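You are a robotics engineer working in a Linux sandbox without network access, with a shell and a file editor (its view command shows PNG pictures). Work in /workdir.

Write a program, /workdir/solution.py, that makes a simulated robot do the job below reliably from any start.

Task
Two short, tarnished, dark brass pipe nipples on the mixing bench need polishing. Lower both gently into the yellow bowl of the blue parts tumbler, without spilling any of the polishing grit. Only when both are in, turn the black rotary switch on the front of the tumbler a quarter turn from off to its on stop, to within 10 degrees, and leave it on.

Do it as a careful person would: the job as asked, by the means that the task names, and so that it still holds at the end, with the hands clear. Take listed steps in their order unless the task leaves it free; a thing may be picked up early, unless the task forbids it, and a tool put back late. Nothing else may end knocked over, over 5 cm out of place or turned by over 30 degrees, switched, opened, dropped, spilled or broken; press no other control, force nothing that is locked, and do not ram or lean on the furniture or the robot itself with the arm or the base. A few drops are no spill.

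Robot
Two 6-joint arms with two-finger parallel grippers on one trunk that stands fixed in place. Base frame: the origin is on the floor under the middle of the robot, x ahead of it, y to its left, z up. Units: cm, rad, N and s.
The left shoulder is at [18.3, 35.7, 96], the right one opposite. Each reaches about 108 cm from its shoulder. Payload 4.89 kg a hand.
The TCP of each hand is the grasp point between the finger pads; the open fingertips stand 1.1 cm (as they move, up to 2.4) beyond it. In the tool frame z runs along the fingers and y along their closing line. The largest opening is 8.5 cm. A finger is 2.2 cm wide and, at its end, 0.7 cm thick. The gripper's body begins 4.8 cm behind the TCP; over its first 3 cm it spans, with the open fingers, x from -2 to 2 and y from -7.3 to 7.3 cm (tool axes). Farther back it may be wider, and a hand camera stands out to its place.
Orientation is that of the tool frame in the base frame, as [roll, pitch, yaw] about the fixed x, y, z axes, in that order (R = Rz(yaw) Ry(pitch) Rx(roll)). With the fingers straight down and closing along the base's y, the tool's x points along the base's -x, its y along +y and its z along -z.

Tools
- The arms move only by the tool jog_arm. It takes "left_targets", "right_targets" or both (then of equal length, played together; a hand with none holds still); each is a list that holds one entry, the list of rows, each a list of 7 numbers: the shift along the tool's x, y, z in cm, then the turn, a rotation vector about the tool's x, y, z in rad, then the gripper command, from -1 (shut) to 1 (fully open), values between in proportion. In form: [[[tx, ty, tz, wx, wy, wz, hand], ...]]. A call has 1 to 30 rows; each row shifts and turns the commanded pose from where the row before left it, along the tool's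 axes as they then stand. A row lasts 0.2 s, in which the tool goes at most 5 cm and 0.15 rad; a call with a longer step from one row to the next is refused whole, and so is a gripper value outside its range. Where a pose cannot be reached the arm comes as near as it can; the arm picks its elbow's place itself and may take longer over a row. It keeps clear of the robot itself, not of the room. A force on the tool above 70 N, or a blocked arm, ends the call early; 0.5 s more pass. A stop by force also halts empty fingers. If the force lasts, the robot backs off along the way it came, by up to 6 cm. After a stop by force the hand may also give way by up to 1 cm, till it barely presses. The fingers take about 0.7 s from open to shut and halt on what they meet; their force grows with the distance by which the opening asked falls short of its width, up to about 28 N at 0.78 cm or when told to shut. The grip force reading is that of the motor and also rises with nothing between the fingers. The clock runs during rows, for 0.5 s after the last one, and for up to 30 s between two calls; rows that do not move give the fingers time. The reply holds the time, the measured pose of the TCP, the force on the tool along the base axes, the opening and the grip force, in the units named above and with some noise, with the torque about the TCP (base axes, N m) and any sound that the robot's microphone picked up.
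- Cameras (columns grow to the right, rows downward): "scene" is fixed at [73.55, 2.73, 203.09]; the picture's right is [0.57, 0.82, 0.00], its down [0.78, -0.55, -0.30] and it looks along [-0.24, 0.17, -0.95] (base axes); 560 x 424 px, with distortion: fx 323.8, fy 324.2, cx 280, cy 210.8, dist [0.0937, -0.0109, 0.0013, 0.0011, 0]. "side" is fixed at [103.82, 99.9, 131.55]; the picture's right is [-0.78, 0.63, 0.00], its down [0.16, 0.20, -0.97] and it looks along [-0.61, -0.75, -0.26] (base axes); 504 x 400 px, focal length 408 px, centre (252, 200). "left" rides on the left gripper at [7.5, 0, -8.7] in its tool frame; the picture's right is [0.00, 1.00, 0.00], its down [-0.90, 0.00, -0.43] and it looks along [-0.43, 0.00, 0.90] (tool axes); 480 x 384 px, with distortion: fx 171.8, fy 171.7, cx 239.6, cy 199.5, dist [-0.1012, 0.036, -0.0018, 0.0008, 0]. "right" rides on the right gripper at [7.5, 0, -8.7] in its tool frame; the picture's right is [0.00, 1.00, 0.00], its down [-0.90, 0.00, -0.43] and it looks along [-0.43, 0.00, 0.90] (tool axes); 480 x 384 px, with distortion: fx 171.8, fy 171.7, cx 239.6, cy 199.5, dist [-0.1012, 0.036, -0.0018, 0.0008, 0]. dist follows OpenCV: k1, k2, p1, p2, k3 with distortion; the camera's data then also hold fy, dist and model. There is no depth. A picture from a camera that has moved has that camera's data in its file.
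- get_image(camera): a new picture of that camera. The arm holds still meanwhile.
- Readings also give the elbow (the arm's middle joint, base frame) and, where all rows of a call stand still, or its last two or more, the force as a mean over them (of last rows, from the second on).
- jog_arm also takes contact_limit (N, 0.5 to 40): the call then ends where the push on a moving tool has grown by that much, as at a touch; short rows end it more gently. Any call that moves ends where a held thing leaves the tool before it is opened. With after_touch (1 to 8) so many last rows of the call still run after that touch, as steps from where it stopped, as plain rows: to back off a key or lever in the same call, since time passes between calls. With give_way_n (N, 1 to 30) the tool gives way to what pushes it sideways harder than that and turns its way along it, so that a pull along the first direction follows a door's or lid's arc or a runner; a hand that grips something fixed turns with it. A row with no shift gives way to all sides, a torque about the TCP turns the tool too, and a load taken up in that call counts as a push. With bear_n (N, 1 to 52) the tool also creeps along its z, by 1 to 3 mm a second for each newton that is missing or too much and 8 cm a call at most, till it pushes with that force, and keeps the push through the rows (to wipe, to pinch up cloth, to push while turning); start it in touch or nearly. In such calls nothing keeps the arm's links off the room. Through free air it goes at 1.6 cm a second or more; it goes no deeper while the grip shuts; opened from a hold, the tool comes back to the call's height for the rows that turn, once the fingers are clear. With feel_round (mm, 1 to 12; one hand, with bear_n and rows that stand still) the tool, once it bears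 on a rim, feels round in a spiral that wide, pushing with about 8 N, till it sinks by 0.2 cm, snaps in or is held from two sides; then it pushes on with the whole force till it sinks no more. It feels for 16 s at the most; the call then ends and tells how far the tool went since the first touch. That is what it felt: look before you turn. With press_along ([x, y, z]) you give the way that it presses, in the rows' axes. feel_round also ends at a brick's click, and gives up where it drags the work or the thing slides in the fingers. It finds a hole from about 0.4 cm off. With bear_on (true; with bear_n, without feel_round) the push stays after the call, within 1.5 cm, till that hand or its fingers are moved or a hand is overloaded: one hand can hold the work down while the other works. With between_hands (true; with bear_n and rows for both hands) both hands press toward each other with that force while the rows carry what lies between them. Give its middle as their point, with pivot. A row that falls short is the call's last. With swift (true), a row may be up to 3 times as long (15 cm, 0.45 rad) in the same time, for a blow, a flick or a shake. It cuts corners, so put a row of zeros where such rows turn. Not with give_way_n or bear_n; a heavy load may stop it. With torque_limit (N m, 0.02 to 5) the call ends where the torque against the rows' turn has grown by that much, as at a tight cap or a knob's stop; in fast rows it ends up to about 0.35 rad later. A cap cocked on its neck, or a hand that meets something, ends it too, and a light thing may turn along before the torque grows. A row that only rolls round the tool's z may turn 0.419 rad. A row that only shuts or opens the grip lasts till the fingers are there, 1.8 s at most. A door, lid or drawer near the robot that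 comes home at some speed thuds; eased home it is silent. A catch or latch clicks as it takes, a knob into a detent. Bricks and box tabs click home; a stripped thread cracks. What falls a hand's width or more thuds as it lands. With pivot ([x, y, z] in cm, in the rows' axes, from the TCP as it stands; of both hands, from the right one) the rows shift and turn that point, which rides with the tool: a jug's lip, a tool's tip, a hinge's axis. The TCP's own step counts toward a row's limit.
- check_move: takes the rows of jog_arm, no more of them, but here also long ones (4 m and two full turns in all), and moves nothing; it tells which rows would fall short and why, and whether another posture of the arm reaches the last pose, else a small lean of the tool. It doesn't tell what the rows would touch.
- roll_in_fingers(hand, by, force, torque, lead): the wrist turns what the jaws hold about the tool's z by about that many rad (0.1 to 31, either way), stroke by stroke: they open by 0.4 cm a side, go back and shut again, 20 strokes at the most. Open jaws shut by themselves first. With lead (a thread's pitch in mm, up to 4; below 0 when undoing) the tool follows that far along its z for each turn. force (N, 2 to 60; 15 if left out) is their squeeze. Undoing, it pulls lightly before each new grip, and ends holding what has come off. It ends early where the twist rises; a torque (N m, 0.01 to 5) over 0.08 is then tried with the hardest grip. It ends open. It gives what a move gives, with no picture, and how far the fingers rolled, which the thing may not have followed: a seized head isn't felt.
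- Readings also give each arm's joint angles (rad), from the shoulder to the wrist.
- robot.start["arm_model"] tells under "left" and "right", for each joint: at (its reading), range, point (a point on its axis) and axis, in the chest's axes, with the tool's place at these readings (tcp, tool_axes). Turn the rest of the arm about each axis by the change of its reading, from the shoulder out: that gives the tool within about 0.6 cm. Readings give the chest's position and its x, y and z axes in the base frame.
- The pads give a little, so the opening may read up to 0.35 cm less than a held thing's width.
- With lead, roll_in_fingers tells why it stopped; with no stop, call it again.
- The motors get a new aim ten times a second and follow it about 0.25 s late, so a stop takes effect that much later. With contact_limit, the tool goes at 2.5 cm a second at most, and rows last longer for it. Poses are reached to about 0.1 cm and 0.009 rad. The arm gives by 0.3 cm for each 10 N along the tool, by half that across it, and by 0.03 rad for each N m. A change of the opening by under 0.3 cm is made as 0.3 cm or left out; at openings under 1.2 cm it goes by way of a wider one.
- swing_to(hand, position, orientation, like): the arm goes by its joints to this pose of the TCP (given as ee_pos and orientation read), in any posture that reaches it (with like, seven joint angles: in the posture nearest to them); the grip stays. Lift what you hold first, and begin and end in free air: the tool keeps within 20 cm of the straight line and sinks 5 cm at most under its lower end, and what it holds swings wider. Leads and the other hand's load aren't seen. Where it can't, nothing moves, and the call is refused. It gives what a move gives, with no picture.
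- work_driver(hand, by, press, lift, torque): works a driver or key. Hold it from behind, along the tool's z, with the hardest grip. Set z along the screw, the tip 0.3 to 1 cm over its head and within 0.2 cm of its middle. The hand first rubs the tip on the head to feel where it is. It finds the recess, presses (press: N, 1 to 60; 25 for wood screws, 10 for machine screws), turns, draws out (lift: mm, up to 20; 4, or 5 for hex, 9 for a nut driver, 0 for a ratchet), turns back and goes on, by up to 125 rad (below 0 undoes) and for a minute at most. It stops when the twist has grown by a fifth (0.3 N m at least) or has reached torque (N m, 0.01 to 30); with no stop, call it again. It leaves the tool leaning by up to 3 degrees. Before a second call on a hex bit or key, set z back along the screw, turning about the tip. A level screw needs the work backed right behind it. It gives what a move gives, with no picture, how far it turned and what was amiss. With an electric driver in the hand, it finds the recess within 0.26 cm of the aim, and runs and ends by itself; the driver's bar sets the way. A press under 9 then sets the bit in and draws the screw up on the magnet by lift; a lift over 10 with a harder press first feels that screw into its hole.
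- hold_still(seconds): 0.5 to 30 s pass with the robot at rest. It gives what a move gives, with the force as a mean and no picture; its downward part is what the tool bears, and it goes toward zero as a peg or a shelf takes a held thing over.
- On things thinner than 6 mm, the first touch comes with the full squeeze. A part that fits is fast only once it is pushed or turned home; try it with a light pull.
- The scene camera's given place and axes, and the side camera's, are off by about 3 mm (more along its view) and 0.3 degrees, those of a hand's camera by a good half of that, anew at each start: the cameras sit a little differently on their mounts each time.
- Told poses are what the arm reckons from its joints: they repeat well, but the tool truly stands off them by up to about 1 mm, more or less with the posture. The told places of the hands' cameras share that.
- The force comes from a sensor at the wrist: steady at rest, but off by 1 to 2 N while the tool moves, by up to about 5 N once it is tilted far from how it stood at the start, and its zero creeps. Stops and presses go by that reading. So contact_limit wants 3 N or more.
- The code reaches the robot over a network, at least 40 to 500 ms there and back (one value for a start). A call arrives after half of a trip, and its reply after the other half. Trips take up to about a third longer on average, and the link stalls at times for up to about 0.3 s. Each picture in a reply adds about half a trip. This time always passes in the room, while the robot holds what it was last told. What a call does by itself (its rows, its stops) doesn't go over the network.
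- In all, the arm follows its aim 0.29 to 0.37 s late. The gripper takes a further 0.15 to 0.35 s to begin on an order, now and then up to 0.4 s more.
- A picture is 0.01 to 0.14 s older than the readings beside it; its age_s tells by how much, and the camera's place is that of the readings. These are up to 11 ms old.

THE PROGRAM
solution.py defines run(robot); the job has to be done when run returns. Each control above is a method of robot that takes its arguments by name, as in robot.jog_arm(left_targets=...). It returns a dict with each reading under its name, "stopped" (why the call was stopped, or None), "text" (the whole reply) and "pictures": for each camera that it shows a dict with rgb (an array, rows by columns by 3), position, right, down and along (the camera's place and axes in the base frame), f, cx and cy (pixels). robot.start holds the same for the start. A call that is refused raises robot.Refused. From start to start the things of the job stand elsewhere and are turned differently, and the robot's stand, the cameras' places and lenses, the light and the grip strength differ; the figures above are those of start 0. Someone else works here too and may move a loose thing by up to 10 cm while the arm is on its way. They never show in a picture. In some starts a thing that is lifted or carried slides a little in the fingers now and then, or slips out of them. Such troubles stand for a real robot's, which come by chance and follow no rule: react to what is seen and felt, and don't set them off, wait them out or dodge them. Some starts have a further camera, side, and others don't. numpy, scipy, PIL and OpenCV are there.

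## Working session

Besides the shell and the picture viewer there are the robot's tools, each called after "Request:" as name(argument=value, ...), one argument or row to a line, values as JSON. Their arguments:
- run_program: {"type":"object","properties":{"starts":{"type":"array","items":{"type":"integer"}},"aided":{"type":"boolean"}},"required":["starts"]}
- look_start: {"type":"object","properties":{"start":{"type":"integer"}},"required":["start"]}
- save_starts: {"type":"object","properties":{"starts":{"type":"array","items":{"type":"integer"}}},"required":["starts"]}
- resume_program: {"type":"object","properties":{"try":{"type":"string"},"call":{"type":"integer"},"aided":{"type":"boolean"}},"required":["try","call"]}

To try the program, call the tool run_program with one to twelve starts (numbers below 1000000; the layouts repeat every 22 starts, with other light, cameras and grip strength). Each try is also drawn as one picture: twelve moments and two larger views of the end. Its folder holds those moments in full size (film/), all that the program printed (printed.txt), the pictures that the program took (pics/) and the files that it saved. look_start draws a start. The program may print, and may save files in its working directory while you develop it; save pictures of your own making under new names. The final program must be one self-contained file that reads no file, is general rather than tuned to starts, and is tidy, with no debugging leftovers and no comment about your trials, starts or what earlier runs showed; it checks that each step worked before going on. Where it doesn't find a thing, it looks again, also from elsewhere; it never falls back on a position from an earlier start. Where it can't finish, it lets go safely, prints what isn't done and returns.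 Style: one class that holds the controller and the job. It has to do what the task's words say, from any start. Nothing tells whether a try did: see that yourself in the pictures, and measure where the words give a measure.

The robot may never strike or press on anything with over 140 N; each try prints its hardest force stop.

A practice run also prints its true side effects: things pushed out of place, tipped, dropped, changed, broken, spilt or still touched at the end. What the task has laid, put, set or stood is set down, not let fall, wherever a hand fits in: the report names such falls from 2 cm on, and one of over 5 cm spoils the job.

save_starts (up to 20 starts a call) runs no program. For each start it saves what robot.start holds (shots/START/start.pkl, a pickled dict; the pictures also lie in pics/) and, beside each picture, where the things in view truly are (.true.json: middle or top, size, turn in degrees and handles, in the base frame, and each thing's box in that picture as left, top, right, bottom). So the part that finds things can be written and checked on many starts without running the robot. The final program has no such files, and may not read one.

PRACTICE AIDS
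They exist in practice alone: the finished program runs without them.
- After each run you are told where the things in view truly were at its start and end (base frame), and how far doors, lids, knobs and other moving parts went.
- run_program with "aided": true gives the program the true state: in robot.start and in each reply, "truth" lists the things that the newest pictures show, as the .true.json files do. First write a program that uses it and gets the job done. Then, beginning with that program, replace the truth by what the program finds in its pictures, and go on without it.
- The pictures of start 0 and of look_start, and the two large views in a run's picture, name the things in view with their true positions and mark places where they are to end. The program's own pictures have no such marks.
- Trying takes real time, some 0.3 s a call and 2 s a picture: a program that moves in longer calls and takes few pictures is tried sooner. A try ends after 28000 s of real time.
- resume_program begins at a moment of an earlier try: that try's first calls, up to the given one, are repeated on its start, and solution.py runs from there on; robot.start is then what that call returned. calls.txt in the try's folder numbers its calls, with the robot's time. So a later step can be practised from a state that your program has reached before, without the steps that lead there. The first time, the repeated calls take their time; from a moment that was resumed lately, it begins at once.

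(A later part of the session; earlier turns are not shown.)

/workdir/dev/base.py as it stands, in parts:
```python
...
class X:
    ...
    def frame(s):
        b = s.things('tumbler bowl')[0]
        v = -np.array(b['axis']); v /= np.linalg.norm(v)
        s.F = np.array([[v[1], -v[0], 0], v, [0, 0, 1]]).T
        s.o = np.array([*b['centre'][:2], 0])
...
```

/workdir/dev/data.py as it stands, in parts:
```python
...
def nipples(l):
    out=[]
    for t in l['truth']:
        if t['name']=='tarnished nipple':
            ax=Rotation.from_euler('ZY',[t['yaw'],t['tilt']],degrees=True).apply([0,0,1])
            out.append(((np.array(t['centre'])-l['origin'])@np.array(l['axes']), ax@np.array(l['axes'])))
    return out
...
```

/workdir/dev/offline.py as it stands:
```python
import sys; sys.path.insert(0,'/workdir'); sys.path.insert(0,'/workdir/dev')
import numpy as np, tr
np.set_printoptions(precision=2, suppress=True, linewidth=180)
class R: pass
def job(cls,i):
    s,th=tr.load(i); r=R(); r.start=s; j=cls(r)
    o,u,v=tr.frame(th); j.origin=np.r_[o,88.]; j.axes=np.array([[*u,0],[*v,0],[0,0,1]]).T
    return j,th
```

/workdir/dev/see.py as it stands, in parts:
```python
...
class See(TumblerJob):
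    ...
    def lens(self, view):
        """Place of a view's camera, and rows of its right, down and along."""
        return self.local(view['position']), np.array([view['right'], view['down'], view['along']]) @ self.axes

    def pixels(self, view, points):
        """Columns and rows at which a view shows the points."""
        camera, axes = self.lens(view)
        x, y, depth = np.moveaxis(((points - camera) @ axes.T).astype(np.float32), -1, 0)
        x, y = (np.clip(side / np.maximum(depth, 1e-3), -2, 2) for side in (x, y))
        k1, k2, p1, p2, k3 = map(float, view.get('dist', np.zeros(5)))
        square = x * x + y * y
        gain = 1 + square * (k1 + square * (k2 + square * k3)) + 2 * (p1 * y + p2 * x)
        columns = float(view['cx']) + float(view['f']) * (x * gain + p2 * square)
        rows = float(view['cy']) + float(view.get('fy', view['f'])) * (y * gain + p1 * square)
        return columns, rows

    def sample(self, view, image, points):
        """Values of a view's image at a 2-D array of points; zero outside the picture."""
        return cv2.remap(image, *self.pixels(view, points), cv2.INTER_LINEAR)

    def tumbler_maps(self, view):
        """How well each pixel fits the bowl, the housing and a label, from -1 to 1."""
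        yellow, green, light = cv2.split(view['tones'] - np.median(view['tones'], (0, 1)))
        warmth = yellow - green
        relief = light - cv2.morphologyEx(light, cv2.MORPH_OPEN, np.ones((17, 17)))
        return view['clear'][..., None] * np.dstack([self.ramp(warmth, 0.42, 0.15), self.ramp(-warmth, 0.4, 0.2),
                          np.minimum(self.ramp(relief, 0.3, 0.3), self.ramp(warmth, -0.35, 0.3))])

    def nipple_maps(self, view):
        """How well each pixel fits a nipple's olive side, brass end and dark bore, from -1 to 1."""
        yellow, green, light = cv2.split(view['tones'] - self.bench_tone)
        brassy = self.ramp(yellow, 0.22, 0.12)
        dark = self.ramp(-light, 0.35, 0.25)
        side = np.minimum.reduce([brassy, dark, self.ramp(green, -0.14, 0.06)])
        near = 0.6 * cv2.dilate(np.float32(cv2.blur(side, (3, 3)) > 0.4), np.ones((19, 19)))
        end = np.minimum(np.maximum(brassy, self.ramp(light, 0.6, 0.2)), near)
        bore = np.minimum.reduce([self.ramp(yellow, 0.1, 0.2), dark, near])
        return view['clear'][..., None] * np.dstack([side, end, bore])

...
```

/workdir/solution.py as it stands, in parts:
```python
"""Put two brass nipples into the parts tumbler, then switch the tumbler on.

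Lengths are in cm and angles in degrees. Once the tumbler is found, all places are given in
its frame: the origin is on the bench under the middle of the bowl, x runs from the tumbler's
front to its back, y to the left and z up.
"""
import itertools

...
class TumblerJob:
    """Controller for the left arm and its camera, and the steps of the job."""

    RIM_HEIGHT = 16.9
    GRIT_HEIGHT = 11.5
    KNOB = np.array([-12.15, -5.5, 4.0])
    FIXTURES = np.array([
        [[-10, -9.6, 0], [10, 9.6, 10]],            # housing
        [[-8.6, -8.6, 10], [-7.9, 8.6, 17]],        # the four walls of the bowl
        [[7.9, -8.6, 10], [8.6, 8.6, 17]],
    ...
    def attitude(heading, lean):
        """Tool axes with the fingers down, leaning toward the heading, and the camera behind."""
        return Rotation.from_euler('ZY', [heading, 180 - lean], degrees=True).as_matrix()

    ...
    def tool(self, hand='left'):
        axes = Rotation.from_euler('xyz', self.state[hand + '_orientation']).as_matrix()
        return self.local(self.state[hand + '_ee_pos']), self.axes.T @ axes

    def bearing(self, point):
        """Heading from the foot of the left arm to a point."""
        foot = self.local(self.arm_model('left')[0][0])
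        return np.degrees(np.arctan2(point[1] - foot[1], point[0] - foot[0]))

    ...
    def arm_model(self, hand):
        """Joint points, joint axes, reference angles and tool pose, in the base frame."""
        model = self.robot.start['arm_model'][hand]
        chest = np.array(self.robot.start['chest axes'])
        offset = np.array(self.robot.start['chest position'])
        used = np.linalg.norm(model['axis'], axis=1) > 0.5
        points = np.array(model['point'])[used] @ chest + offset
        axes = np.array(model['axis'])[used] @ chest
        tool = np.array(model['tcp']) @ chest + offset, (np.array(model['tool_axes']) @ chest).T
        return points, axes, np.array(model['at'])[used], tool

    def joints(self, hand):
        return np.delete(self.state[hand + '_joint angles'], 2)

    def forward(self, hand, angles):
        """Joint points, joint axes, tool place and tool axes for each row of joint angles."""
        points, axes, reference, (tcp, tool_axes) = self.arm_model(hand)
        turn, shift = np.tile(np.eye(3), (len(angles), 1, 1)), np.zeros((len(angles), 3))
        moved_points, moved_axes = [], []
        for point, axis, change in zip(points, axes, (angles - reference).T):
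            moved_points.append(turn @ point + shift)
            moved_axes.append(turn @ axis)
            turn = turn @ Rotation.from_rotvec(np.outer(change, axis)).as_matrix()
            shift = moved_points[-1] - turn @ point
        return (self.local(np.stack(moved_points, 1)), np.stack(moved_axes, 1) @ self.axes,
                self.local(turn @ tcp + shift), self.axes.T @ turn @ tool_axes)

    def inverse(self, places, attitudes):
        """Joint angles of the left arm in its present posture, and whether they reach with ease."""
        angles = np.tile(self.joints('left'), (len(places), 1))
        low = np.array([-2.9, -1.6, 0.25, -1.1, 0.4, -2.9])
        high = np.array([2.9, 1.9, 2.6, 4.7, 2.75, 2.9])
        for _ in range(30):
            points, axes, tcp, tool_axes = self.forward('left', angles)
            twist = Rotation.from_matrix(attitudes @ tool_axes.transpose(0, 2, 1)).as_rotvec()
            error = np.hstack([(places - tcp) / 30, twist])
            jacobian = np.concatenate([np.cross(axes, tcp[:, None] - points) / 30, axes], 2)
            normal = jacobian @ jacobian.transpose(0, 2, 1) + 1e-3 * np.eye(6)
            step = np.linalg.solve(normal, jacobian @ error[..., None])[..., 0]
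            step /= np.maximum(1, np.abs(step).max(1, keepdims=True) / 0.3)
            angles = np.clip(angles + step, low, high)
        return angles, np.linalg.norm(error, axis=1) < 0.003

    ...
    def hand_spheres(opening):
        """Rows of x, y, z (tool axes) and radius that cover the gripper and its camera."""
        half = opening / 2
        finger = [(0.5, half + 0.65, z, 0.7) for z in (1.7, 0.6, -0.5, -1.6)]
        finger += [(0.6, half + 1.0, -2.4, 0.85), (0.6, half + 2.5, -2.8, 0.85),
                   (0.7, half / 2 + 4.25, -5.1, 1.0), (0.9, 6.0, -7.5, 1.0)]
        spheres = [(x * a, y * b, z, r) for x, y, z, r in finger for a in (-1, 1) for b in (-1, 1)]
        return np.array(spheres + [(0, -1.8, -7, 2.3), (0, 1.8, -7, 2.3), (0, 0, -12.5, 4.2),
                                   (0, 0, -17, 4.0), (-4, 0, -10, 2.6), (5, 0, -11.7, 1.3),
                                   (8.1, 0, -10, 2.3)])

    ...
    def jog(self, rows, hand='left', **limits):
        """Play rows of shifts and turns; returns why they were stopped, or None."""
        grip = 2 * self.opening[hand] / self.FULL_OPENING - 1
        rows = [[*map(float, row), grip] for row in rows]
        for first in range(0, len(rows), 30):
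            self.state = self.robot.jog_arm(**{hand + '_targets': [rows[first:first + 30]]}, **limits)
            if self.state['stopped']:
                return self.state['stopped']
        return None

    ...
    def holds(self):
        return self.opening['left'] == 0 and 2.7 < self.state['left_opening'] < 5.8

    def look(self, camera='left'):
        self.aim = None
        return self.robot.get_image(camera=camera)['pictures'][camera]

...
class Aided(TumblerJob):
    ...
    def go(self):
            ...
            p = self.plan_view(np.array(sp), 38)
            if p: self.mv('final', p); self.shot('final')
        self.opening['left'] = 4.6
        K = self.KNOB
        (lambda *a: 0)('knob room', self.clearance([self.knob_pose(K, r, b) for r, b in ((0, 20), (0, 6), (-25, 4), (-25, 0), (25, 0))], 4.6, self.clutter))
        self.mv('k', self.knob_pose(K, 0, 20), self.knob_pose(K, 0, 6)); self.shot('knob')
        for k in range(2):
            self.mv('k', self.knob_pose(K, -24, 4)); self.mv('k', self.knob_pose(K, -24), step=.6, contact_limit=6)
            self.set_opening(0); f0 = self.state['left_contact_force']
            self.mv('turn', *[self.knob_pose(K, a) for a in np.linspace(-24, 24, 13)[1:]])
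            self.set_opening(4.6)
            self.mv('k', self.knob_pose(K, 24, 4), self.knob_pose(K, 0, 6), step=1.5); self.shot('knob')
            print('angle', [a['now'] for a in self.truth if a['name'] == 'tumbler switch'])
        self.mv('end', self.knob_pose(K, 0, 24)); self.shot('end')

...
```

View /tmp/m.png

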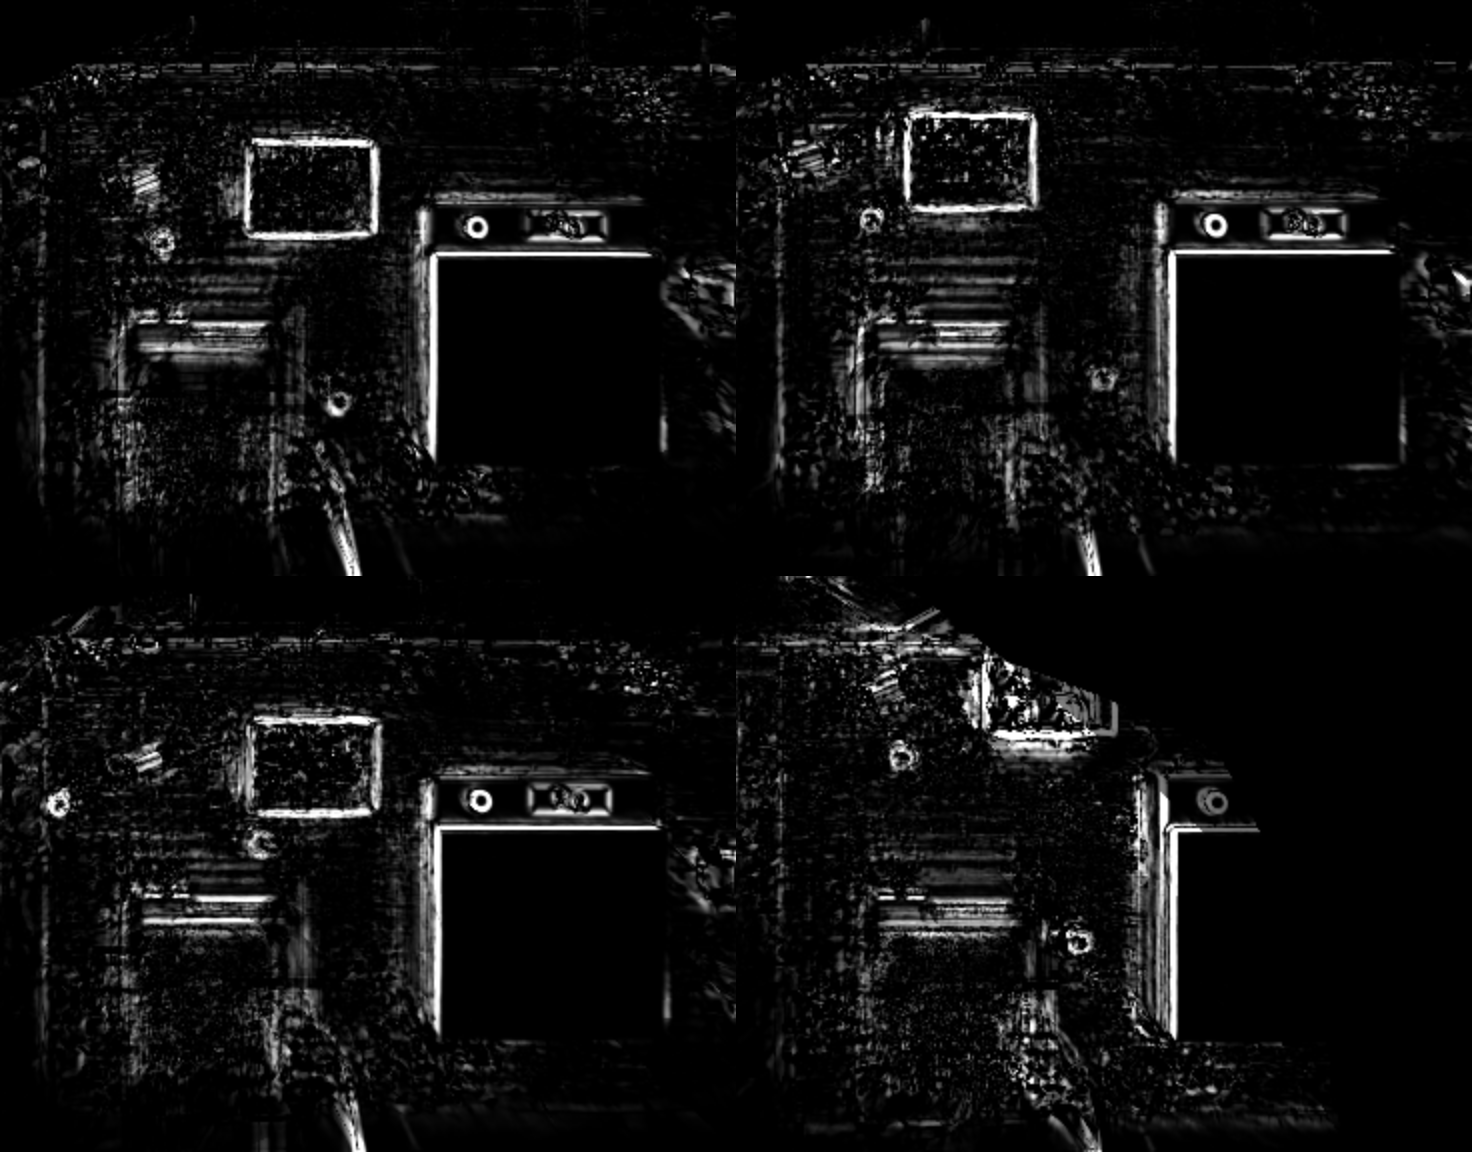

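```bash
cd /workdir; grep -h -i "stopped" runs/010_start42/calls.txt | cut -c1-260 | head -5; head -5 runs/010_start42/calls.txt | cut -c1-200
cat > dev/job.py <<'E'
"""Put two brass nipples into the parts tumbler, then switch the tumbler on.

The left arm does the work and finds everything with its own camera. Lengths are in cm and
angles in degrees. Once the tumbler is found, places are given in its frame: the origin is on
the bench under the middle of the bowl, x runs from the tumbler's front to its back, y to the
left and z up. A pose is a pair of place and tool axes, a nipple a pair of centre and axis.
"""
import itertools

import cv2
import numpy as np
from scipy.spatial import cKDTree
from scipy.spatial.transform import Rotation

UP = np.array([0.0, 0.0, 1.0])


class TumblerJob:
    """Controller for the left arm and its camera, and the steps of the job."""

    BENCH_HEIGHT = 88.0
    RIM_HEIGHT = 16.9
    GRIT_HEIGHT = 11.5
    TRAVEL_HEIGHT = 23.5
    KNOB = np.array([-12.15, -5.5, 4.0])

    # Boxes to keep clear of, each as its lowest and its highest corner.
    FIXTURES = np.array([
        [[-10, -9.6, 0], [10, 9.6, 10]],            # housing
        [[-8.6, -8.6, 10], [-7.9, 8.6, 17]],        # the four walls of the bowl
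        [[7.9, -8.6, 10], [8.6, 8.6, 17]],
        [[-8.6, -8.6, 10], [8.6, -7.9, 17]],
        [[-8.6, 7.9, 10], [8.6, 8.6, 17]],
        [[-12.7, -6.8, 2.7], [-10, -4.2, 5.3]],     # knob
        [[21, -200, -90], [60, 200, 150]],          # wall
        [[3, 7, 35], [22, 200, 150]],               # parts drawers
        [[5, -70, 26], [22, -24, 150]],             # first aid cabinet
    ])
    CLUTTER_LAYER = np.array([[[-39, -22, -5], [22, 200, 8]]])
    SCALE_BODY = np.array([[[-19.8, -15, -5], [14.5, 15, 6.3]]])
    TIN_WALLS = np.array([[[-6.1, -8.1, -5], [-5.6, 8.1, 7]], [[5.6, -8.1, -5], [6.1, 8.1, 7]],
                          [[-6.1, -8.1, -5], [6.1, -7.6, 7]], [[-6.1, 7.6, -5], [6.1, 8.1, 7]]])

    # Where the camera should be for a survey of the bench, and what it should look at.
    SURVEY = np.array([
        [[-27, -14, 38], [-23, -10, 0]], [[-43, -12, 38], [-34, -10, 0]], [[-43, 7, 38], [-35, 7, 0]],
        [[-43, 26, 38], [-35, 24, 0]], [[-27, 30, 38], [-22, 30, 0]], [[-27, 9, 38], [-23, 10, 0]],
        [[-14, 20, 38], [-2, 22, 0]], [[-14, 7, 38], [0, 0, 13]], [[-14, -7, 38], [0, 0, 13]],
    ], float)
    OVERVIEW = np.array([[-32, -3, 46], [-14, 0, 5]], float)

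    PARKING = np.array([30.0, -27.0, 137.0])
    CAMERA = np.array([7.5, 0.0, -8.7])
    FULL_OPENING = 8.52

    def __init__(self, robot):
        self.robot = robot
        self.state = robot.start
        self.opening = self.FULL_OPENING
        self.origin, self.axes = np.zeros(3), np.eye(3)
        self.mount_error = np.zeros(3)
        self.bench_tone = None
        self.clutter = []
        self.nipples = []
        self.blocked_grasps = []
        self.lifted_from = None
        self.undone = ['the nipples are not both in the bowl', 'the tumbler is not switched on']

    # ---- Geometry

    @staticmethod
    def turn(axis, angle):
        return Rotation.from_euler(axis, angle, degrees=True).as_matrix()

    @staticmethod
    def attitude(heading, lean, roll=0):
        """Tool axes with the fingers down, leaning toward the heading, and the camera behind."""
        return Rotation.from_euler('ZYZ', [heading, 180 - lean, -roll], degrees=True).as_matrix()

    @staticmethod
    def direction(heading):
        return np.array([np.cos(np.radians(heading)), np.sin(np.radians(heading)), 0.0])

    @staticmethod
    def elevation(sine):
        return np.degrees(np.arcsin(min(abs(sine), 1)))

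    @staticmethod
    def grid(xs, ys, z):
        return np.dstack([*np.meshgrid(xs, ys, indexing='ij'), np.full((len(xs), len(ys)), z)])

    @staticmethod
    def shifted(pose, shift):
        return pose[0] + shift, pose[1]

    def local(self, points):
        return (np.asarray(points) - self.origin) @ self.axes

    def move_frame(self, shift, turn):
        self.origin, self.axes = self.origin + self.axes @ shift, self.axes @ turn

    def tool(self, hand='left'):
        axes = Rotation.from_euler('xyz', self.state[hand + '_orientation']).as_matrix()
        return self.local(self.state[hand + '_ee_pos']), self.axes.T @ axes

    def bearing(self, point):
        """Heading from the foot of the left arm to a point."""
        foot = self.local(self.arm_model('left')[0][0])
        return np.degrees(np.arctan2(point[1] - foot[1], point[0] - foot[0]))

    def in_bowl(self, nipple):
        return np.abs(nipple[0][:2]).max() < 7.5 and nipple[0][2] > self.GRIT_HEIGHT - 1

    # ---- Arm model and clearance

    def arm_model(self, hand):
        """Joint points, joint axes, reference angles and tool pose, in the base frame."""
        model = self.robot.start['arm_model'][hand]
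        chest = np.array(self.robot.start['chest axes'])
        offset = np.array(self.robot.start['chest position'])
        used = np.linalg.norm(model['axis'], axis=1) > 0.5
        points = np.array(model['point'])[used] @ chest + offset
        axes = np.array(model['axis'])[used] @ chest
        tool = np.array(model['tcp']) @ chest + offset, (np.array(model['tool_axes']) @ chest).T
        return points, axes, np.array(model['at'])[used], tool

    def joints(self, hand):
        return np.delete(self.state[hand + '_joint angles'], 2)

    def forward(self, hand, angles):
        """Joint points, joint axes, tool place and tool axes for each row of joint angles."""
        points, axes, reference, (tcp, tool_axes) = self.arm_model(hand)
        turn, shift = np.tile(np.eye(3), (len(angles), 1, 1)), np.zeros((len(angles), 3))
        moved_points, moved_axes = [], []
        for point, axis, change in zip(points, axes, (angles - reference).T):
            moved_points.append(turn @ point + shift)
            moved_axes.append(turn @ axis)
            turn = turn @ Rotation.from_rotvec(np.outer(change, axis)).as_matrix()
            shift = moved_points[-1] - turn @ point
        return (self.local(np.stack(moved_points, 1)), np.stack(moved_axes, 1) @ self.axes,
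                self.local(turn @ tcp + shift), self.axes.T @ turn @ tool_axes)

    def inverse(self, places, attitudes):
        """Joint angles of the left arm in its present posture, and whether they reach with ease."""
        angles = np.tile(self.joints('left'), (len(places), 1))
        low = np.array([-2.9, -1.6, 0.25, -1.1, 0.4, -2.9])
        high = np.array([2.9, 1.9, 2.6, 4.7, 2.75, 2.9])
        for _ in range(25):
            points, axes, tcp, tool_axes = self.forward('left', angles)
            twist = Rotation.from_matrix(attitudes @ tool_axes.transpose(0, 2, 1)).as_rotvec()
            error = np.hstack([(places - tcp) / 30, twist])
            jacobian = np.concatenate([np.cross(axes, tcp[:, None] - points) / 30, axes], 2)
            normal = jacobian @ jacobian.transpose(0, 2, 1) + 1e-3 * np.eye(6)
            step = np.linalg.solve(normal, jacobian @ error[..., None])[..., 0]
            step /= np.maximum(1, np.abs(step).max(1, keepdims=True) / 0.3)
            angles = np.clip(angles + step, low, high)
        return angles, np.linalg.norm(error, axis=1) < 0.003

    def link_spheres(self, hand, angles):
        """Centres of spheres, 6 cm in radius, that cover the arm from the shoulder on."""
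        points, _, tcp, tool_axes = self.forward(hand, angles)
        foot, shoulder, elbow, wrist_1, wrist_2, _ = points.transpose(1, 0, 2)
        chain = [shoulder + 0.25 * (shoulder - foot), shoulder, elbow + shoulder - foot,
                 elbow, wrist_1, wrist_2, tcp - 24.2 * tool_axes[..., 2]]
        return np.stack([a + share * (b - a) for a, b in zip(chain, chain[1:])
                         for share in (0, 0.25, 0.5, 0.75)] + chain[-1:], 1)

    @staticmethod
    def hand_spheres(opening):
        """Rows of x, y, z (tool axes) and radius that cover the gripper and its camera."""
        half = opening / 2
        finger = [(0.6, half + 0.5, z, 0.55) for z in (1.8, 0.7, -0.4)]
        finger += [(0.5, half + 0.65, -1.5, 0.7), (0.6, half + 1.0, -2.4, 0.85), (0.6, half + 2.5, -2.8, 0.85),
                   (0.7, half / 2 + 4.25, -5.1, 1.0), (0.9, 6.0, -7.5, 1.0)]
        spheres = [(x * a, y * b, z, r) for x, y, z, r in finger for a in (-1, 1) for b in (-1, 1)]
        return np.array(spheres + [(0, -1.8, -7, 2.3), (0, 1.8, -7, 2.3), (0, 0, -12.5, 4.2),
                                   (0, 0, -17, 4.0), (-4, 0, -10, 2.6), (5, 0, -11.7, 1.3),
                                   (8.1, 0, -10, 2.3)])

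    @staticmethod
    def box_distance(points, boxes):
        """Distance from each point to the nearest box; below zero inside."""
        x, y, z = np.moveaxis(points, -1, 0)
        nearest = np.inf
        for middle, half in zip(boxes.mean(1), np.ptp(boxes, axis=1) / 2):
            gap = np.array([np.abs(side - m) - h for side, m, h in zip((x, y, z), middle, half)])
            nearest = np.minimum(nearest, np.linalg.norm(np.maximum(gap, 0), axis=0) + np.minimum(gap.max(0), 0))
        return nearest

    @staticmethod
    def nipple_distance(points, nipple):
        centre, axis = nipple
        radial = np.linalg.norm(np.cross(points - centre, axis), axis=-1)
        return np.maximum(radial - 1.7, np.abs((points - centre) @ axis) - 2.5)

    def arm_room(self, places, attitudes):
        """Room round the arm's links at each pose; minus infinity where it is out of reach."""
        angles, reached = self.inverse(places, attitudes)
        links = self.link_spheres('left', angles)
        other_tcp, other_axes = self.tool('right')
        other = cKDTree(np.vstack([self.link_spheres('right', self.joints('right')[None])[0],
                                   other_tcp - np.outer([3, 10, 17], other_axes[:, 2])]))
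        room = np.minimum(self.box_distance(links, np.vstack([self.FIXTURES, self.CLUTTER_LAYER])),
                          other.query(links)[0] - 9).min(1) - 6
        return np.where(reached, np.minimum(room, other.query(places)[0] - 18), -np.inf)

    def hand_room(self, places, attitudes, opening, target):
        """Room round the hand at each pose. Gaps to the bench and the target count for more."""
        spheres = self.hand_spheres(opening)
        points, radii = places[:, None] + spheres[:, :3] @ attitudes.transpose(0, 2, 1), spheres[:, 3]
        gaps = [self.box_distance(points, self.FIXTURES) - radii, 5 * (points[..., 2] - radii)]
        gaps += [self.box_distance((points - middle) @ axes, boxes) - radii for middle, axes, boxes in self.clutter]
        gaps += [(self.nipple_distance(points, nipple) - radii) * (1.5 if nipple is target else 1)
                 for nipple in self.nipples]
        return np.min(gaps, (0, 2))

    def choose(self, options, openings, target=None):
        """The best of several pairs of cost and poses: its poses, its opening and its room."""
        costs, plans = zip(*options)
        places, attitudes = (np.array(column) for column in zip(*itertools.chain(*plans)))
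        room = np.minimum(self.arm_room(places, attitudes),
                          [self.hand_room(places, attitudes, opening, target) for opening in openings])
        room = room.reshape(len(openings), len(plans), -1).min(2)
        worth = np.minimum(room, 2) + 3 * np.minimum(room - 0.5, 0) - costs
        width, best = np.unravel_index(np.argmax(worth), worth.shape)
        return plans[best], openings[width], room[width, best]

    # ---- Planning

    def plan_view(self, camera, target):
        """A pose with the camera near the given place and the target clear of the fingers."""
        options = []
        for x, y, offset, lean in itertools.product((-12, -6, 0, 6), (-16, -8, 0), range(-50, 51, 25), (0, 10, 20, 30)):
            place = camera + [x, y, 0]
            axes = self.attitude(self.bearing(place) + offset, lean)
            behind, beside, depth = (target - place) @ axes
            cost = 0.05 * np.hypot(x, y) + 1.5 * abs(behind / depth + 0.09) + 0.5 * abs(beside / depth)
            options.append((cost + 0.004 * abs(offset), [(place - axes @ self.CAMERA, axes)]))
        (pose,), _, room = self.choose(options, [self.FULL_OPENING])
        return pose if room > 0.5 else None

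    def plan_grasp(self, nipple):
        """Poses from beside the bowl down to a grip on the nipple, their opening and their room."""
        centre, axis = nipple
        bearing = self.bearing(centre)
        gate = np.array([min(centre[0], -6), centre[1]])
        gate = np.r_[gate * min(1, 15 / np.abs(gate).max()), self.TRAVEL_HEIGHT]
        blocked = [line for place, line in self.blocked_grasps if np.linalg.norm(place - centre) < 2.5]
        options = []
        for offset, lean, roll in itertools.product(range(-90, 91, 15), (0, 10, 20, 27, 34), range(-90, 91, 15)):
            axes = self.attitude(bearing + offset, lean, roll)
            skew = self.elevation(axes[:, 1] @ axis)
            if abs(offset + roll) > 105 or 25 < skew < 78:
                continue
            cost = 0.03 * min(skew, 90 - skew) + 0.7 * (skew > 45) + 0.003 * abs(offset) + 0.005 * abs(roll)
            cost += 0.01 * abs(lean - 20) + 2 * sum(abs(axes[:, 1] @ line) > 0.85 for line in blocked)
            for rise in (0, 1) if abs(axis[2]) > 0.7 else (0,):
                grip = centre - 1.3 * axes[:, 2] + rise * UP
                hover = grip + 8.8 * UP
                places = gate, (gate + hover) / 2, hover, grip + 3 * UP, grip
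                options.append((cost + 0.5 * rise, [(place, axes) for place in places]))
        return self.choose(options, [6.2, 5.4, 4.6, 7.4], nipple)

    def plan_release(self, held, opening):
        """Poses from over the bowl down to the grit for a nipple given in tool axes, and their room."""
        centre, axis = held
        bearing = self.bearing(np.zeros(3))
        uprightness = self.elevation(self.tool()[1][2] @ axis)
        others = [nipple for nipple in self.nipples if self.in_bowl(nipple)]
        options = []
        for side, offset, lean in itertools.product(range(0, 360, 45), range(-45, 46, 15), (0, 10, 20, 27, 34)):
            axes = self.attitude(bearing + offset, lean)
            slope = abs(axes[2] @ axis)
            spot = 3.3 * self.direction(side) + (self.GRIT_HEIGHT + 2.5 * slope + 1.6 * np.sqrt(1 - slope ** 2)) * UP
            cost = sum(max(0, 4.2 - self.nipple_distance(spot, nipple)) for nipple in others)
            cost += 0.1 * (3.3 - spot[0]) + 0.003 * abs(offset) + 0.04 * abs(self.elevation(slope) - uprightness)
            down = spot - axes @ centre
            places = np.array([min(down[0], 1), down[1], self.TRAVEL_HEIGHT]), down + 2.5 * UP, down
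            options.append((cost, [(place, axes) for place in places]))
        poses, _, room = self.choose(options, [opening])
        return poses, room

    def knob_pose(self, roll, back=0.0):
        """The fingertips round the knob from above, rolled about its axis, or drawn back from it."""
        axes = self.turn('x', roll) @ self.attitude(0, 18)
        return self.KNOB - axes @ [-0.1, 0, 1.1 + back], axes

    # ---- Motion

    def jog(self, rows, hand='left', **limits):
        """Play rows of shifts and turns; returns why they were stopped, or None."""
        grip = 2 * self.opening / self.FULL_OPENING - 1 if hand == 'left' else 1
        rows = [[*map(float, row), grip] for row in rows]
        for first in range(0, len(rows), 30):
            self.state = self.robot.jog_arm(**{hand + '_targets': [rows[first:first + 30]]}, **limits)
            if self.state['stopped']:
                return self.state['stopped']
        return None

    def move(self, *poses, hand='left', step=4.0, **limits):
        """Take a hand through the poses in steps of at most so many cm; True if it arrived."""
        rows = []
        for (start, axes), (end, end_axes) in zip([self.tool(hand), *poses], poses):
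            twist = Rotation.from_matrix(axes.T @ end_axes).as_rotvec()
            count = int(max(np.linalg.norm(end - start) / step, np.linalg.norm(twist) / 0.14)) + 1
            for share in np.r_[0.5, np.ones(count - 1), 0.5] if count > 2 else np.ones(count):
                rows.append(np.r_[axes.T @ (end - start), twist] * share / count)
                axes = axes @ Rotation.from_rotvec(twist * share / count).as_matrix()
        stopped = self.jog(rows + [np.zeros(6)], hand, **limits)
        return not stopped and np.linalg.norm(self.tool(hand)[0] - poses[-1][0]) < 0.7

    def set_opening(self, opening, **limits):
        self.opening = min(opening, self.FULL_OPENING)
        self.jog([np.zeros(6)], **limits)

    def holds(self):
        """Whether the shut fingers have a nipple between them, crosswise or lengthwise."""
        self.state = self.robot.hold_still(seconds=0.5)
        return self.opening == 0 and 2.7 < self.state['left_opening'] < 5.9

    def rise(self):
        """Draw the hand up out of whatever it is in, to the height at which it travels."""
        place, axes = self.tool()
        if place[2] < self.TRAVEL_HEIGHT - 1:
            clear = place + min(7, self.TRAVEL_HEIGHT - place[2]) * UP
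            back = clear + axes[:, 2] * (self.TRAVEL_HEIGHT - clear[2]) / axes[2, 2]
            self.move((clear, axes), (back, axes), step=2)

    # ---- Pictures

    def look(self, camera='left'):
        """A picture, its tones (log yellowness, greenness, lightness) and where it is clear of the fingers."""
        picture = self.robot.get_image(camera=camera)['pictures'][camera]
        return self.developed(picture, self.opening if camera == 'left' else None)

    @staticmethod
    def developed(picture, opening):
        red, green, blue = cv2.split(np.log(cv2.GaussianBlur(picture['rgb'].astype(np.float32), (0, 0), 0.7) + 4))
        clear = np.ones_like(red)
        if opening is not None:
            gap = int(6.5 * opening)
            clear[220:] = 0
            clear[:300, 240 - gap:240 + gap] = 1
        return dict(picture, tones=np.dstack([green - blue, green - red, green]), clear=clear)

    def lens(self, view):
        """Place of a view's camera, and rows of its right, down and along."""
        axes = np.array([view['right'], view['down'], view['along']]) @ self.axes
        return self.local(view['position']) + self.mount_error @ axes, axes

    def pixels(self, view, points):
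        """Columns and rows at which a view shows the points."""
        camera, axes = self.lens(view)
        x, y, depth = np.moveaxis(((points - camera) @ axes.T).astype(np.float32), -1, 0)
        x, y = (np.clip(side / np.maximum(depth, 1e-3), -2, 2) for side in (x, y))
        k1, k2, p1, p2, k3 = map(float, view.get('dist', np.zeros(5)))
        square = x * x + y * y
        gain = 1 + square * (k1 + square * (k2 + square * k3)) + 2 * (p1 * y + p2 * x)
        return (float(view['cx']) + float(view['f']) * (x * gain + p2 * square),
                float(view['cy']) + float(view.get('fy', view['f'])) * (y * gain + p1 * square))

    def sample(self, view, image, points):
        """Values of a view's image at a 2-D array of points; zero outside the picture."""
        return cv2.remap(image, *self.pixels(view, points), cv2.INTER_LINEAR)

    def silhouette(self, view, points):
        """Mask of the pixels that a convex body with these corners fills."""
        corners = np.column_stack(self.pixels(view, points)).round().astype(np.int32)
        return cv2.fillConvexPoly(np.zeros(view['clear'].shape, np.uint8), cv2.convexHull(corners), 1) > 0

    @staticmethod
    def ramp(values, threshold, width):
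        return np.clip((values - threshold) / width, -1, 1).astype(np.float32)

    def tumbler_maps(self, view):
        """How well each pixel fits the bowl, the housing and a label, from -1 to 1."""
        yellow, green, light = cv2.split(view['tones'] - np.median(view['tones'], (0, 1)))
        warmth = yellow - green
        relief = cv2.morphologyEx(light, cv2.MORPH_TOPHAT, np.ones((17, 17)))
        label = np.minimum(self.ramp(relief, 0.3, 0.3), self.ramp(warmth, -0.35, 0.3))
        maps = np.dstack([self.ramp(warmth, 0.42, 0.15), self.ramp(-warmth, 0.4, 0.2), label])
        return view['clear'][..., None] * maps

    def nipple_maps(self, view):
        """How well each pixel fits a nipple's olive side, brass end and dark bore, from -1 to 1."""
        yellow, green, light = cv2.split(view['tones'] - self.bench_tone)
        outline = self.rounded_square(9.0, 3.0)
        bowl = self.silhouette(view, np.vstack([outline + 10 * UP, outline + self.RIM_HEIGHT * UP]))
        brassy, dark = self.ramp(yellow, 0.22, 0.12), self.ramp(-light, 0.35, 0.25)
        side = np.minimum.reduce([brassy, dark, self.ramp(green, np.where(bowl, -0.14, -0.22), 0.06)])
        end = np.maximum(np.minimum(brassy, self.ramp(green, -0.45, 0.1)), self.ramp(light, 0.6, 0.2))
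        bore = np.minimum(self.ramp(yellow, 0.1, 0.2), dark)
        trust = np.where(bowl, 0, 0.7).astype(np.float32)
        return view['clear'][..., None] * np.dstack([side, np.minimum(end, trust), np.minimum(bore, trust)])

    # ---- Shapes: rows of place, outward normal times area, and the map that should fit there

    @staticmethod
    def patch(corner, side, other_side, pitch, kind):
        sides = np.array([side, other_side], float)
        counts = np.ceil(np.linalg.norm(sides, axis=1) / pitch).astype(int)
        return [np.r_[corner + (np.array(cell) + 0.5) / counts @ sides, np.cross(*sides) / counts.prod(), kind]
                for cell in np.ndindex(*counts)]

    def prism(self, outline, low, high, pitch, kind):
        return [row for a, b in zip(outline, np.roll(outline, -1, 0))
                for row in self.patch(a + low * UP, b - a, (high - low) * UP, pitch, kind)]

    def rounded_square(self, half, radius):
        return np.array([(half - radius) * np.sqrt(2) * self.direction(corner) + radius * self.direction(corner + arc)
                         for corner in (45, 135, 225, 315) for arc in (-45, -15, 15, 45)])

    def tumbler_shape(self):
        rim = self.rounded_square(8.5, 3.0)
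        rows = self.prism(rim, 11, self.RIM_HEIGHT, 1.5, 0)
        rows += self.prism(self.rounded_square(9.8, 2.0), 1.5, 10, 2.0, 1)
        for a, b in zip(rim, np.roll(rim, -1, 0)):
            for outer, inner in (1, 0.95), (0.95, 0.88), (0.88, 0.75), (0.75, 0):
                across = (outer + inner) / 2 * (b - a)
                rows += self.patch(inner * (a + b) / 2 - across / 2 + self.RIM_HEIGHT * UP,
                                   (outer - inner) * (a + b) / 2, across, (9, 3), 0)
        return np.array(rows)

    def label_shape(self):
        """The name plate and the labels "off" and "on" on the tumbler's front."""
        labels = (-2, 8, 7.1, 8.9), (-4.75, -2.45, 5, 6), (-8.45, -6.15, 5, 6)
        return np.vstack([self.patch([-10, right, low], (high - low) * UP, [0, left - right, 0], 0.3, 2)
                          for right, left, low, high in labels])

    def nipple_shape(self):
        circle = np.array([self.direction(angle) for angle in range(0, 360, 20)])
        rows = self.prism(1.52 * circle, -2.5, -0.8, 0.9, 0) + self.prism(1.7 * circle, -0.8, 0.8, 0.9, 0)
        rows += self.prism(1.52 * circle, 0.8, 2.5, 0.9, 0)
        for end, radial in itertools.product((-UP, UP), circle):
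            rows += [np.r_[1.28 * radial + 2.5 * end, 0.21 * end, 1], np.r_[0.65 * radial + 2.5 * end, 0.19 * end, 2]]
        return np.array(rows)

    def finger_shape(self):
        """The ends of the open fingers in tool axes, with strips of background beside them."""
        inner, tip = self.FULL_OPENING / 2, 0.87
        finger = np.vstack([self.patch([-1.1, inner, tip], [0, 0, -2], [2.2, 0, 0], 0.15, 0),
                            self.patch([1.1, inner, tip], [0, 0, -0.6], [0, 0.7, 0], 0.15, 0),
                            self.patch([-1.1, inner, tip], [2.2, 0, 0], [0, 0, 0.6], 0.15, 1),
                            self.patch([-1.1, inner, tip], [-0.6, 0, 0], [0, 0, -2], 0.15, 1),
                            self.patch([1.1, inner, tip], [0, 0.7, 0], [0, 0, 0.6], 0.15, 1)])
        return np.vstack([finger, finger * [1, -1, 1, 1, -1, 1, 1]])

    def pointer_shape(self):
        """The knob's white bar, pointing up from its middle, with the black face on both sides."""
        return np.vstack([self.patch([0, right, 0.15], 0.95 * UP, [0, 0.3, 0], 0.08, kind)
                          for right, kind in ((-0.45, 0), (-0.15, 1), (0.15, 0))])

    # ---- Finding things

    def evidence(self, shape, views, maps, centres, turns):
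        """For each view and pose: the fit summed over the solid angle of the shape, and that angle."""
        points = centres[:, None] + shape[:, :3] @ turns.transpose(0, 2, 1)
        normals = shape[:, 3:6] @ turns.transpose(0, 2, 1)
        sums, angles = [], []
        for view, image in zip(views, maps):
            rays = self.lens(view)[0] - points
            filled = np.maximum((normals * rays).sum(-1), 0) / (rays * rays).sum(-1) ** 1.5
            values = self.sample(view, image, points)[:, np.arange(len(shape)), shape[:, 6].astype(int)]
            sums.append((filled * values).sum(1))
            angles.append(filled.sum(1) + 1e-9)
        return np.array(sums), np.array(angles)

    def fit(self, shape, views, maps, centre, turn, spread):
        """The pose near a given one at which a shape fits best, and each view's mean fit there.

        The spread gives the first steps of the search along and round the three axes. A view in
        which the shape is hidden counts for little.
        """
        chance = np.random.default_rng(0)
        for scale in np.geomspace(1, 0.04, 30):
            steps = np.vstack([np.zeros(6), chance.normal(size=(40, 6)) * spread * scale])
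            centres = centre + steps[:, :3]
            turns = Rotation.from_rotvec(steps[:, 3:], degrees=True).as_matrix() @ turn
            sums, angles = self.evidence(shape, views, maps, centres, turns)
            best = np.argmax((np.maximum(sums, 0) + 0.02 * (sums + angles)).sum(0))
            centre, turn = centres[best], turns[best]
        return centre, turn, np.maximum(sums[:, best] / angles[:, best], 0)

    def spot_tumbler(self, view):
        """Set the frame roughly from one view, with the front toward the arm; True if it shows the bowl."""
        maps = self.tumbler_maps(view)
        plane = self.grid(np.arange(35, 121), np.arange(-60, 81), self.BENCH_HEIGHT + 14)
        warm = np.maximum(self.sample(view, maps, plane)[..., 0], 0)
        match = cv2.blur(warm, (13, 13)) - cv2.blur(warm, (33, 33))
        spot = plane[np.unravel_index(np.argmax(match), match.shape)] - 14 * UP
        fits = [self.fit(self.tumbler_shape(), [view], [maps], spot, self.turn('z', heading), [2, 2, 0, 0, 0, 10])
                for heading in (0, 30, 60)]
        centre, turn, quality = max(fits, key=lambda fit: fit[2][0])
        sides = [turn @ self.turn('z', quarter) for quarter in (0, 90, 180, 270)]
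        self.move_frame(centre, max(sides, key=lambda axes: axes[:, 0] @ self.direction(self.bearing(centre))))
        return quality[0] > 0.4

    def refine_tumbler(self, views, spread):
        """Correct the frame from several views; True if they show the tumbler and its labels."""
        maps = [self.tumbler_maps(view) for view in views]
        shift, turn, body = self.fit(self.tumbler_shape(), views, maps, np.zeros(3), np.eye(3),
                                     spread * np.array([1, 1, 1, 0, 0, 2]))
        shift, turn, labels = self.fit(self.label_shape(), views, maps, shift, turn, [0.3, 0.3, 0.3, 0, 0, 0])
        self.move_frame(shift, turn)
        return body.max() > 0.6 and labels.max() > 0.1

    def calibrate(self, views):
        """Measure how the camera sits on its mount from the fingers, and the colour of the bench."""
        light = np.max([view['tones'][..., 2] for view in views], 0)
        background = self.ramp(light, np.median(light[:220]) - 0.55, 0.35)
        place, axes = self.tool()
        seen, _, quality = self.fit(self.finger_shape(), views[-1:], [np.dstack([-background, background])],
                                    place, axes, [0.3, 0.3, 0.3, 0, 0, 0])
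        if quality[0] > 0.4:
            self.mount_error = self.lens(views[-1])[1] @ (place - seen)
        bench = self.grid(np.arange(-38, -14), np.arange(-19, 26), 0.0)
        tones = [self.sample(view, view['tones'], bench)[self.sample(view, view['clear'], bench) > 0.99]
                 for view in views]
        self.bench_tone = np.median(np.vstack(tones), 0)

    def find_box(self, views, size, height, headings, boxes):
        """Add a thing to the clutter where the views agree on a level rectangle, its top edge."""
        pitch = 0.25
        plane = self.grid(np.arange(-50, 22, pitch), np.arange(-26, 66, pitch), height)
        edges, count = [], 0
        for view in views:
            light = self.sample(view, view['tones'], plane)[..., 2]
            clear = cv2.erode(self.sample(view, view['clear'], plane), np.ones((5, 5))) > 0.99
            slope = cv2.Sobel(light, -1, 1, 0) + 1j * cv2.Sobel(light, -1, 0, 1)
            edges.append(clear * slope ** 2 / (np.abs(slope) ** 2 + 0.16))
            count = count + clear
        agreement = (np.abs(sum(edges)) ** 2 - (np.abs(edges) ** 2).sum(0)) / np.maximum(count * (count - 1), 2)
        agreement = cv2.GaussianBlur(np.clip(agreement, -0.3, 0.3), (0, 0), 0.8)
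        for middle, axes, taken in [(np.zeros(3), np.eye(3), self.FIXTURES[:1] * 1.2)] + self.clutter:
            agreement[self.box_distance((plane - middle) @ axes, taken) < 1.5] = -0.05
        matches = []
        for heading in headings:
            corners = cv2.boxPoints(((90, 90), np.array(size[::-1]) / pitch, -heading)).round().astype(np.int32)
            outline = cv2.polylines(np.zeros((181, 181), np.float32), [corners], True, 1)
            match = cv2.filter2D(agreement, -1, outline / outline.sum(), borderType=cv2.BORDER_CONSTANT)
            cell = np.unravel_index(np.argmax(match), match.shape)
            matches.append((match[cell], plane[cell] - height * UP, self.turn('z', heading)))
        quality, middle, axes = max(matches, key=lambda match: match[0])
        if quality > 0.07:
            self.clutter.append((middle, axes, boxes))
        return quality

    def settled(self, centre, axis):
        """A nipple that stands or lies on the bench, set exactly on it; any other as it is."""
        if abs(axis[2]) > 0.9 and centre[2] < 3.4:
            return np.r_[centre[:2], 2.5], UP
        if abs(axis[2]) < 0.3 and centre[2] < 2.3:
            return np.r_[centre[:2], 1.7], self.direction(np.degrees(np.arctan2(axis[1], axis[0])))
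        return centre, axis

    def find_nipples(self, views):
        """Up to two nipples, standing or lying, on which at least two views agree."""
        maps = [self.nipple_maps(view) for view in views]
        shape = self.nipple_shape()
        space = np.vstack([self.grid(np.arange(-46, 22), np.arange(-26, 60), z) for z in (2.0, 5, 8, 13.5)])
        possible = (np.abs(space[..., :2]).max(-1) < 7) == (space[..., 2] > 10)
        turns = np.array([np.eye(3)] + [self.attitude(heading, 90) for heading in range(0, 180, 30)])
        found = []
        for _ in range(2):
            votes = possible * sum(self.sample(view, cv2.GaussianBlur(np.maximum(image[..., 0], 0), (0, 0), 3), space)
                                   for view, image in zip(views, maps))
            fits = []
            for _ in range(4):
                spot = space[np.unravel_index(np.argmax(votes), votes.shape)]
                votes[np.linalg.norm(space - spot, axis=-1) < 4] = 0
                sums, _ = self.evidence(shape, views, maps, np.tile(spot, (len(turns), 1)), turns)
                for turn in turns[[0, 1 + np.argmax(np.maximum(sums, 0).sum(0)[1:])]]:
                    fits.append(self.fit(shape, views, maps, spot, turn, [0.7, 0.7, 0.7, 12, 12, 12]))
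            centre, turn, quality = max(fits, key=lambda fit: np.sort(fit[2]).sum())
            self.dbg.append((centre, turn[:, 2], quality))
            if np.sort(quality)[-2] < 0.2:
                break
            found.append(self.settled(centre, turn[:, 2]))
            for view, image in zip(views, maps):
                covered = self.silhouette(view, centre + 1.1 * shape[:, :3] @ turn.T)
                image[covered] = np.minimum(image[covered], 0)
        return found
    dbg = []

    def nipple_shift(self, nipple):
        """How far beside its expected place a close picture shows the nipple; None if it is gone."""
        view = self.look()
        centre, axis = nipple
        turn = Rotation.align_vectors([axis], [UP])[0].as_matrix()
        seen, _, quality = self.fit(self.nipple_shape(), [view], [self.nipple_maps(view)], centre, turn,
                                    [0.5, 0.5, 0, 0, 0, 0])
        self.dbg.append((seen, quality))
        return seen - centre if quality[0] > 0.3 and np.linalg.norm(seen - centre) < 1.5 else None

    def knob_angle(self):
        """How far the knob is turned from off, read from its pointer; None if that is not seen."""
        view = self.look()
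        face = self.KNOB - [0.5, 0, 0]
        disc = face + 0.9 * np.roll(self.grid(np.linspace(-1, 1, 25), np.linspace(-0.3, 1, 17), 0), 1, -1)
        light = view['tones'][..., 2].copy()
        dark, bright = np.percentile(self.sample(view, light, disc), [40, 98])
        white = self.ramp(light, 0.4 * dark + 0.6 * bright, 0.4 * (bright - dark) + 0.01)
        fits = [self.fit(self.pointer_shape(), [view], [np.dstack([-white, white])], face, self.turn('x', angle),
                         [0, 0.08, 0.08, 10, 0, 0]) for angle in (-45, 0, 45)]
        seen, turn, quality = max(fits, key=lambda fit: fit[2][0])
        self.dbg.append((seen - face, quality, bright - dark))
        if bright - dark < 0.25 or quality[0] < 0.25:
            return None
        return 45 + np.degrees(np.arctan2(turn[2, 1], turn[1, 1]))

    # ---- The job

    def find_tumbler(self):
        """Spot the tumbler from the scene camera, or else from the hand, and confirm it from near by."""
        lookouts = [(np.array([42.0, y, 135.0]), self.attitude(heading, 25)) for y, heading in ((45, -15), (15, -25))]
        for lookout in [None] + lookouts:
            if lookout:
                self.move(lookout)
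            first = self.look('left' if lookout else 'scene')
            pose = self.spot_tumbler(first) and self.plan_view(*self.OVERVIEW)
            if pose and self.move(pose) and self.refine_tumbler([first, self.look()], 1.0):
                return
            self.origin, self.axes = np.zeros(3), np.eye(3)
        raise RuntimeError('the tumbler was not found')

    def survey(self, shift=np.zeros(3)):
        """Look over the whole bench and into the bowl, and note the nipples and the clutter."""
        self.opening = self.FULL_OPENING
        views = []
        for camera, target in self.SURVEY:
            pose = self.plan_view(camera + shift, target)
            if pose and self.move(pose):
                views.append(self.look())
        if len(views) < 4:
            raise RuntimeError('the hand could not get a view of the bench')
        if self.bench_tone is None:
            self.calibrate(views)
            if not self.refine_tumbler(views, 0.5):
                raise RuntimeError('the tumbler was not seen from near by')
        self.clutter = []
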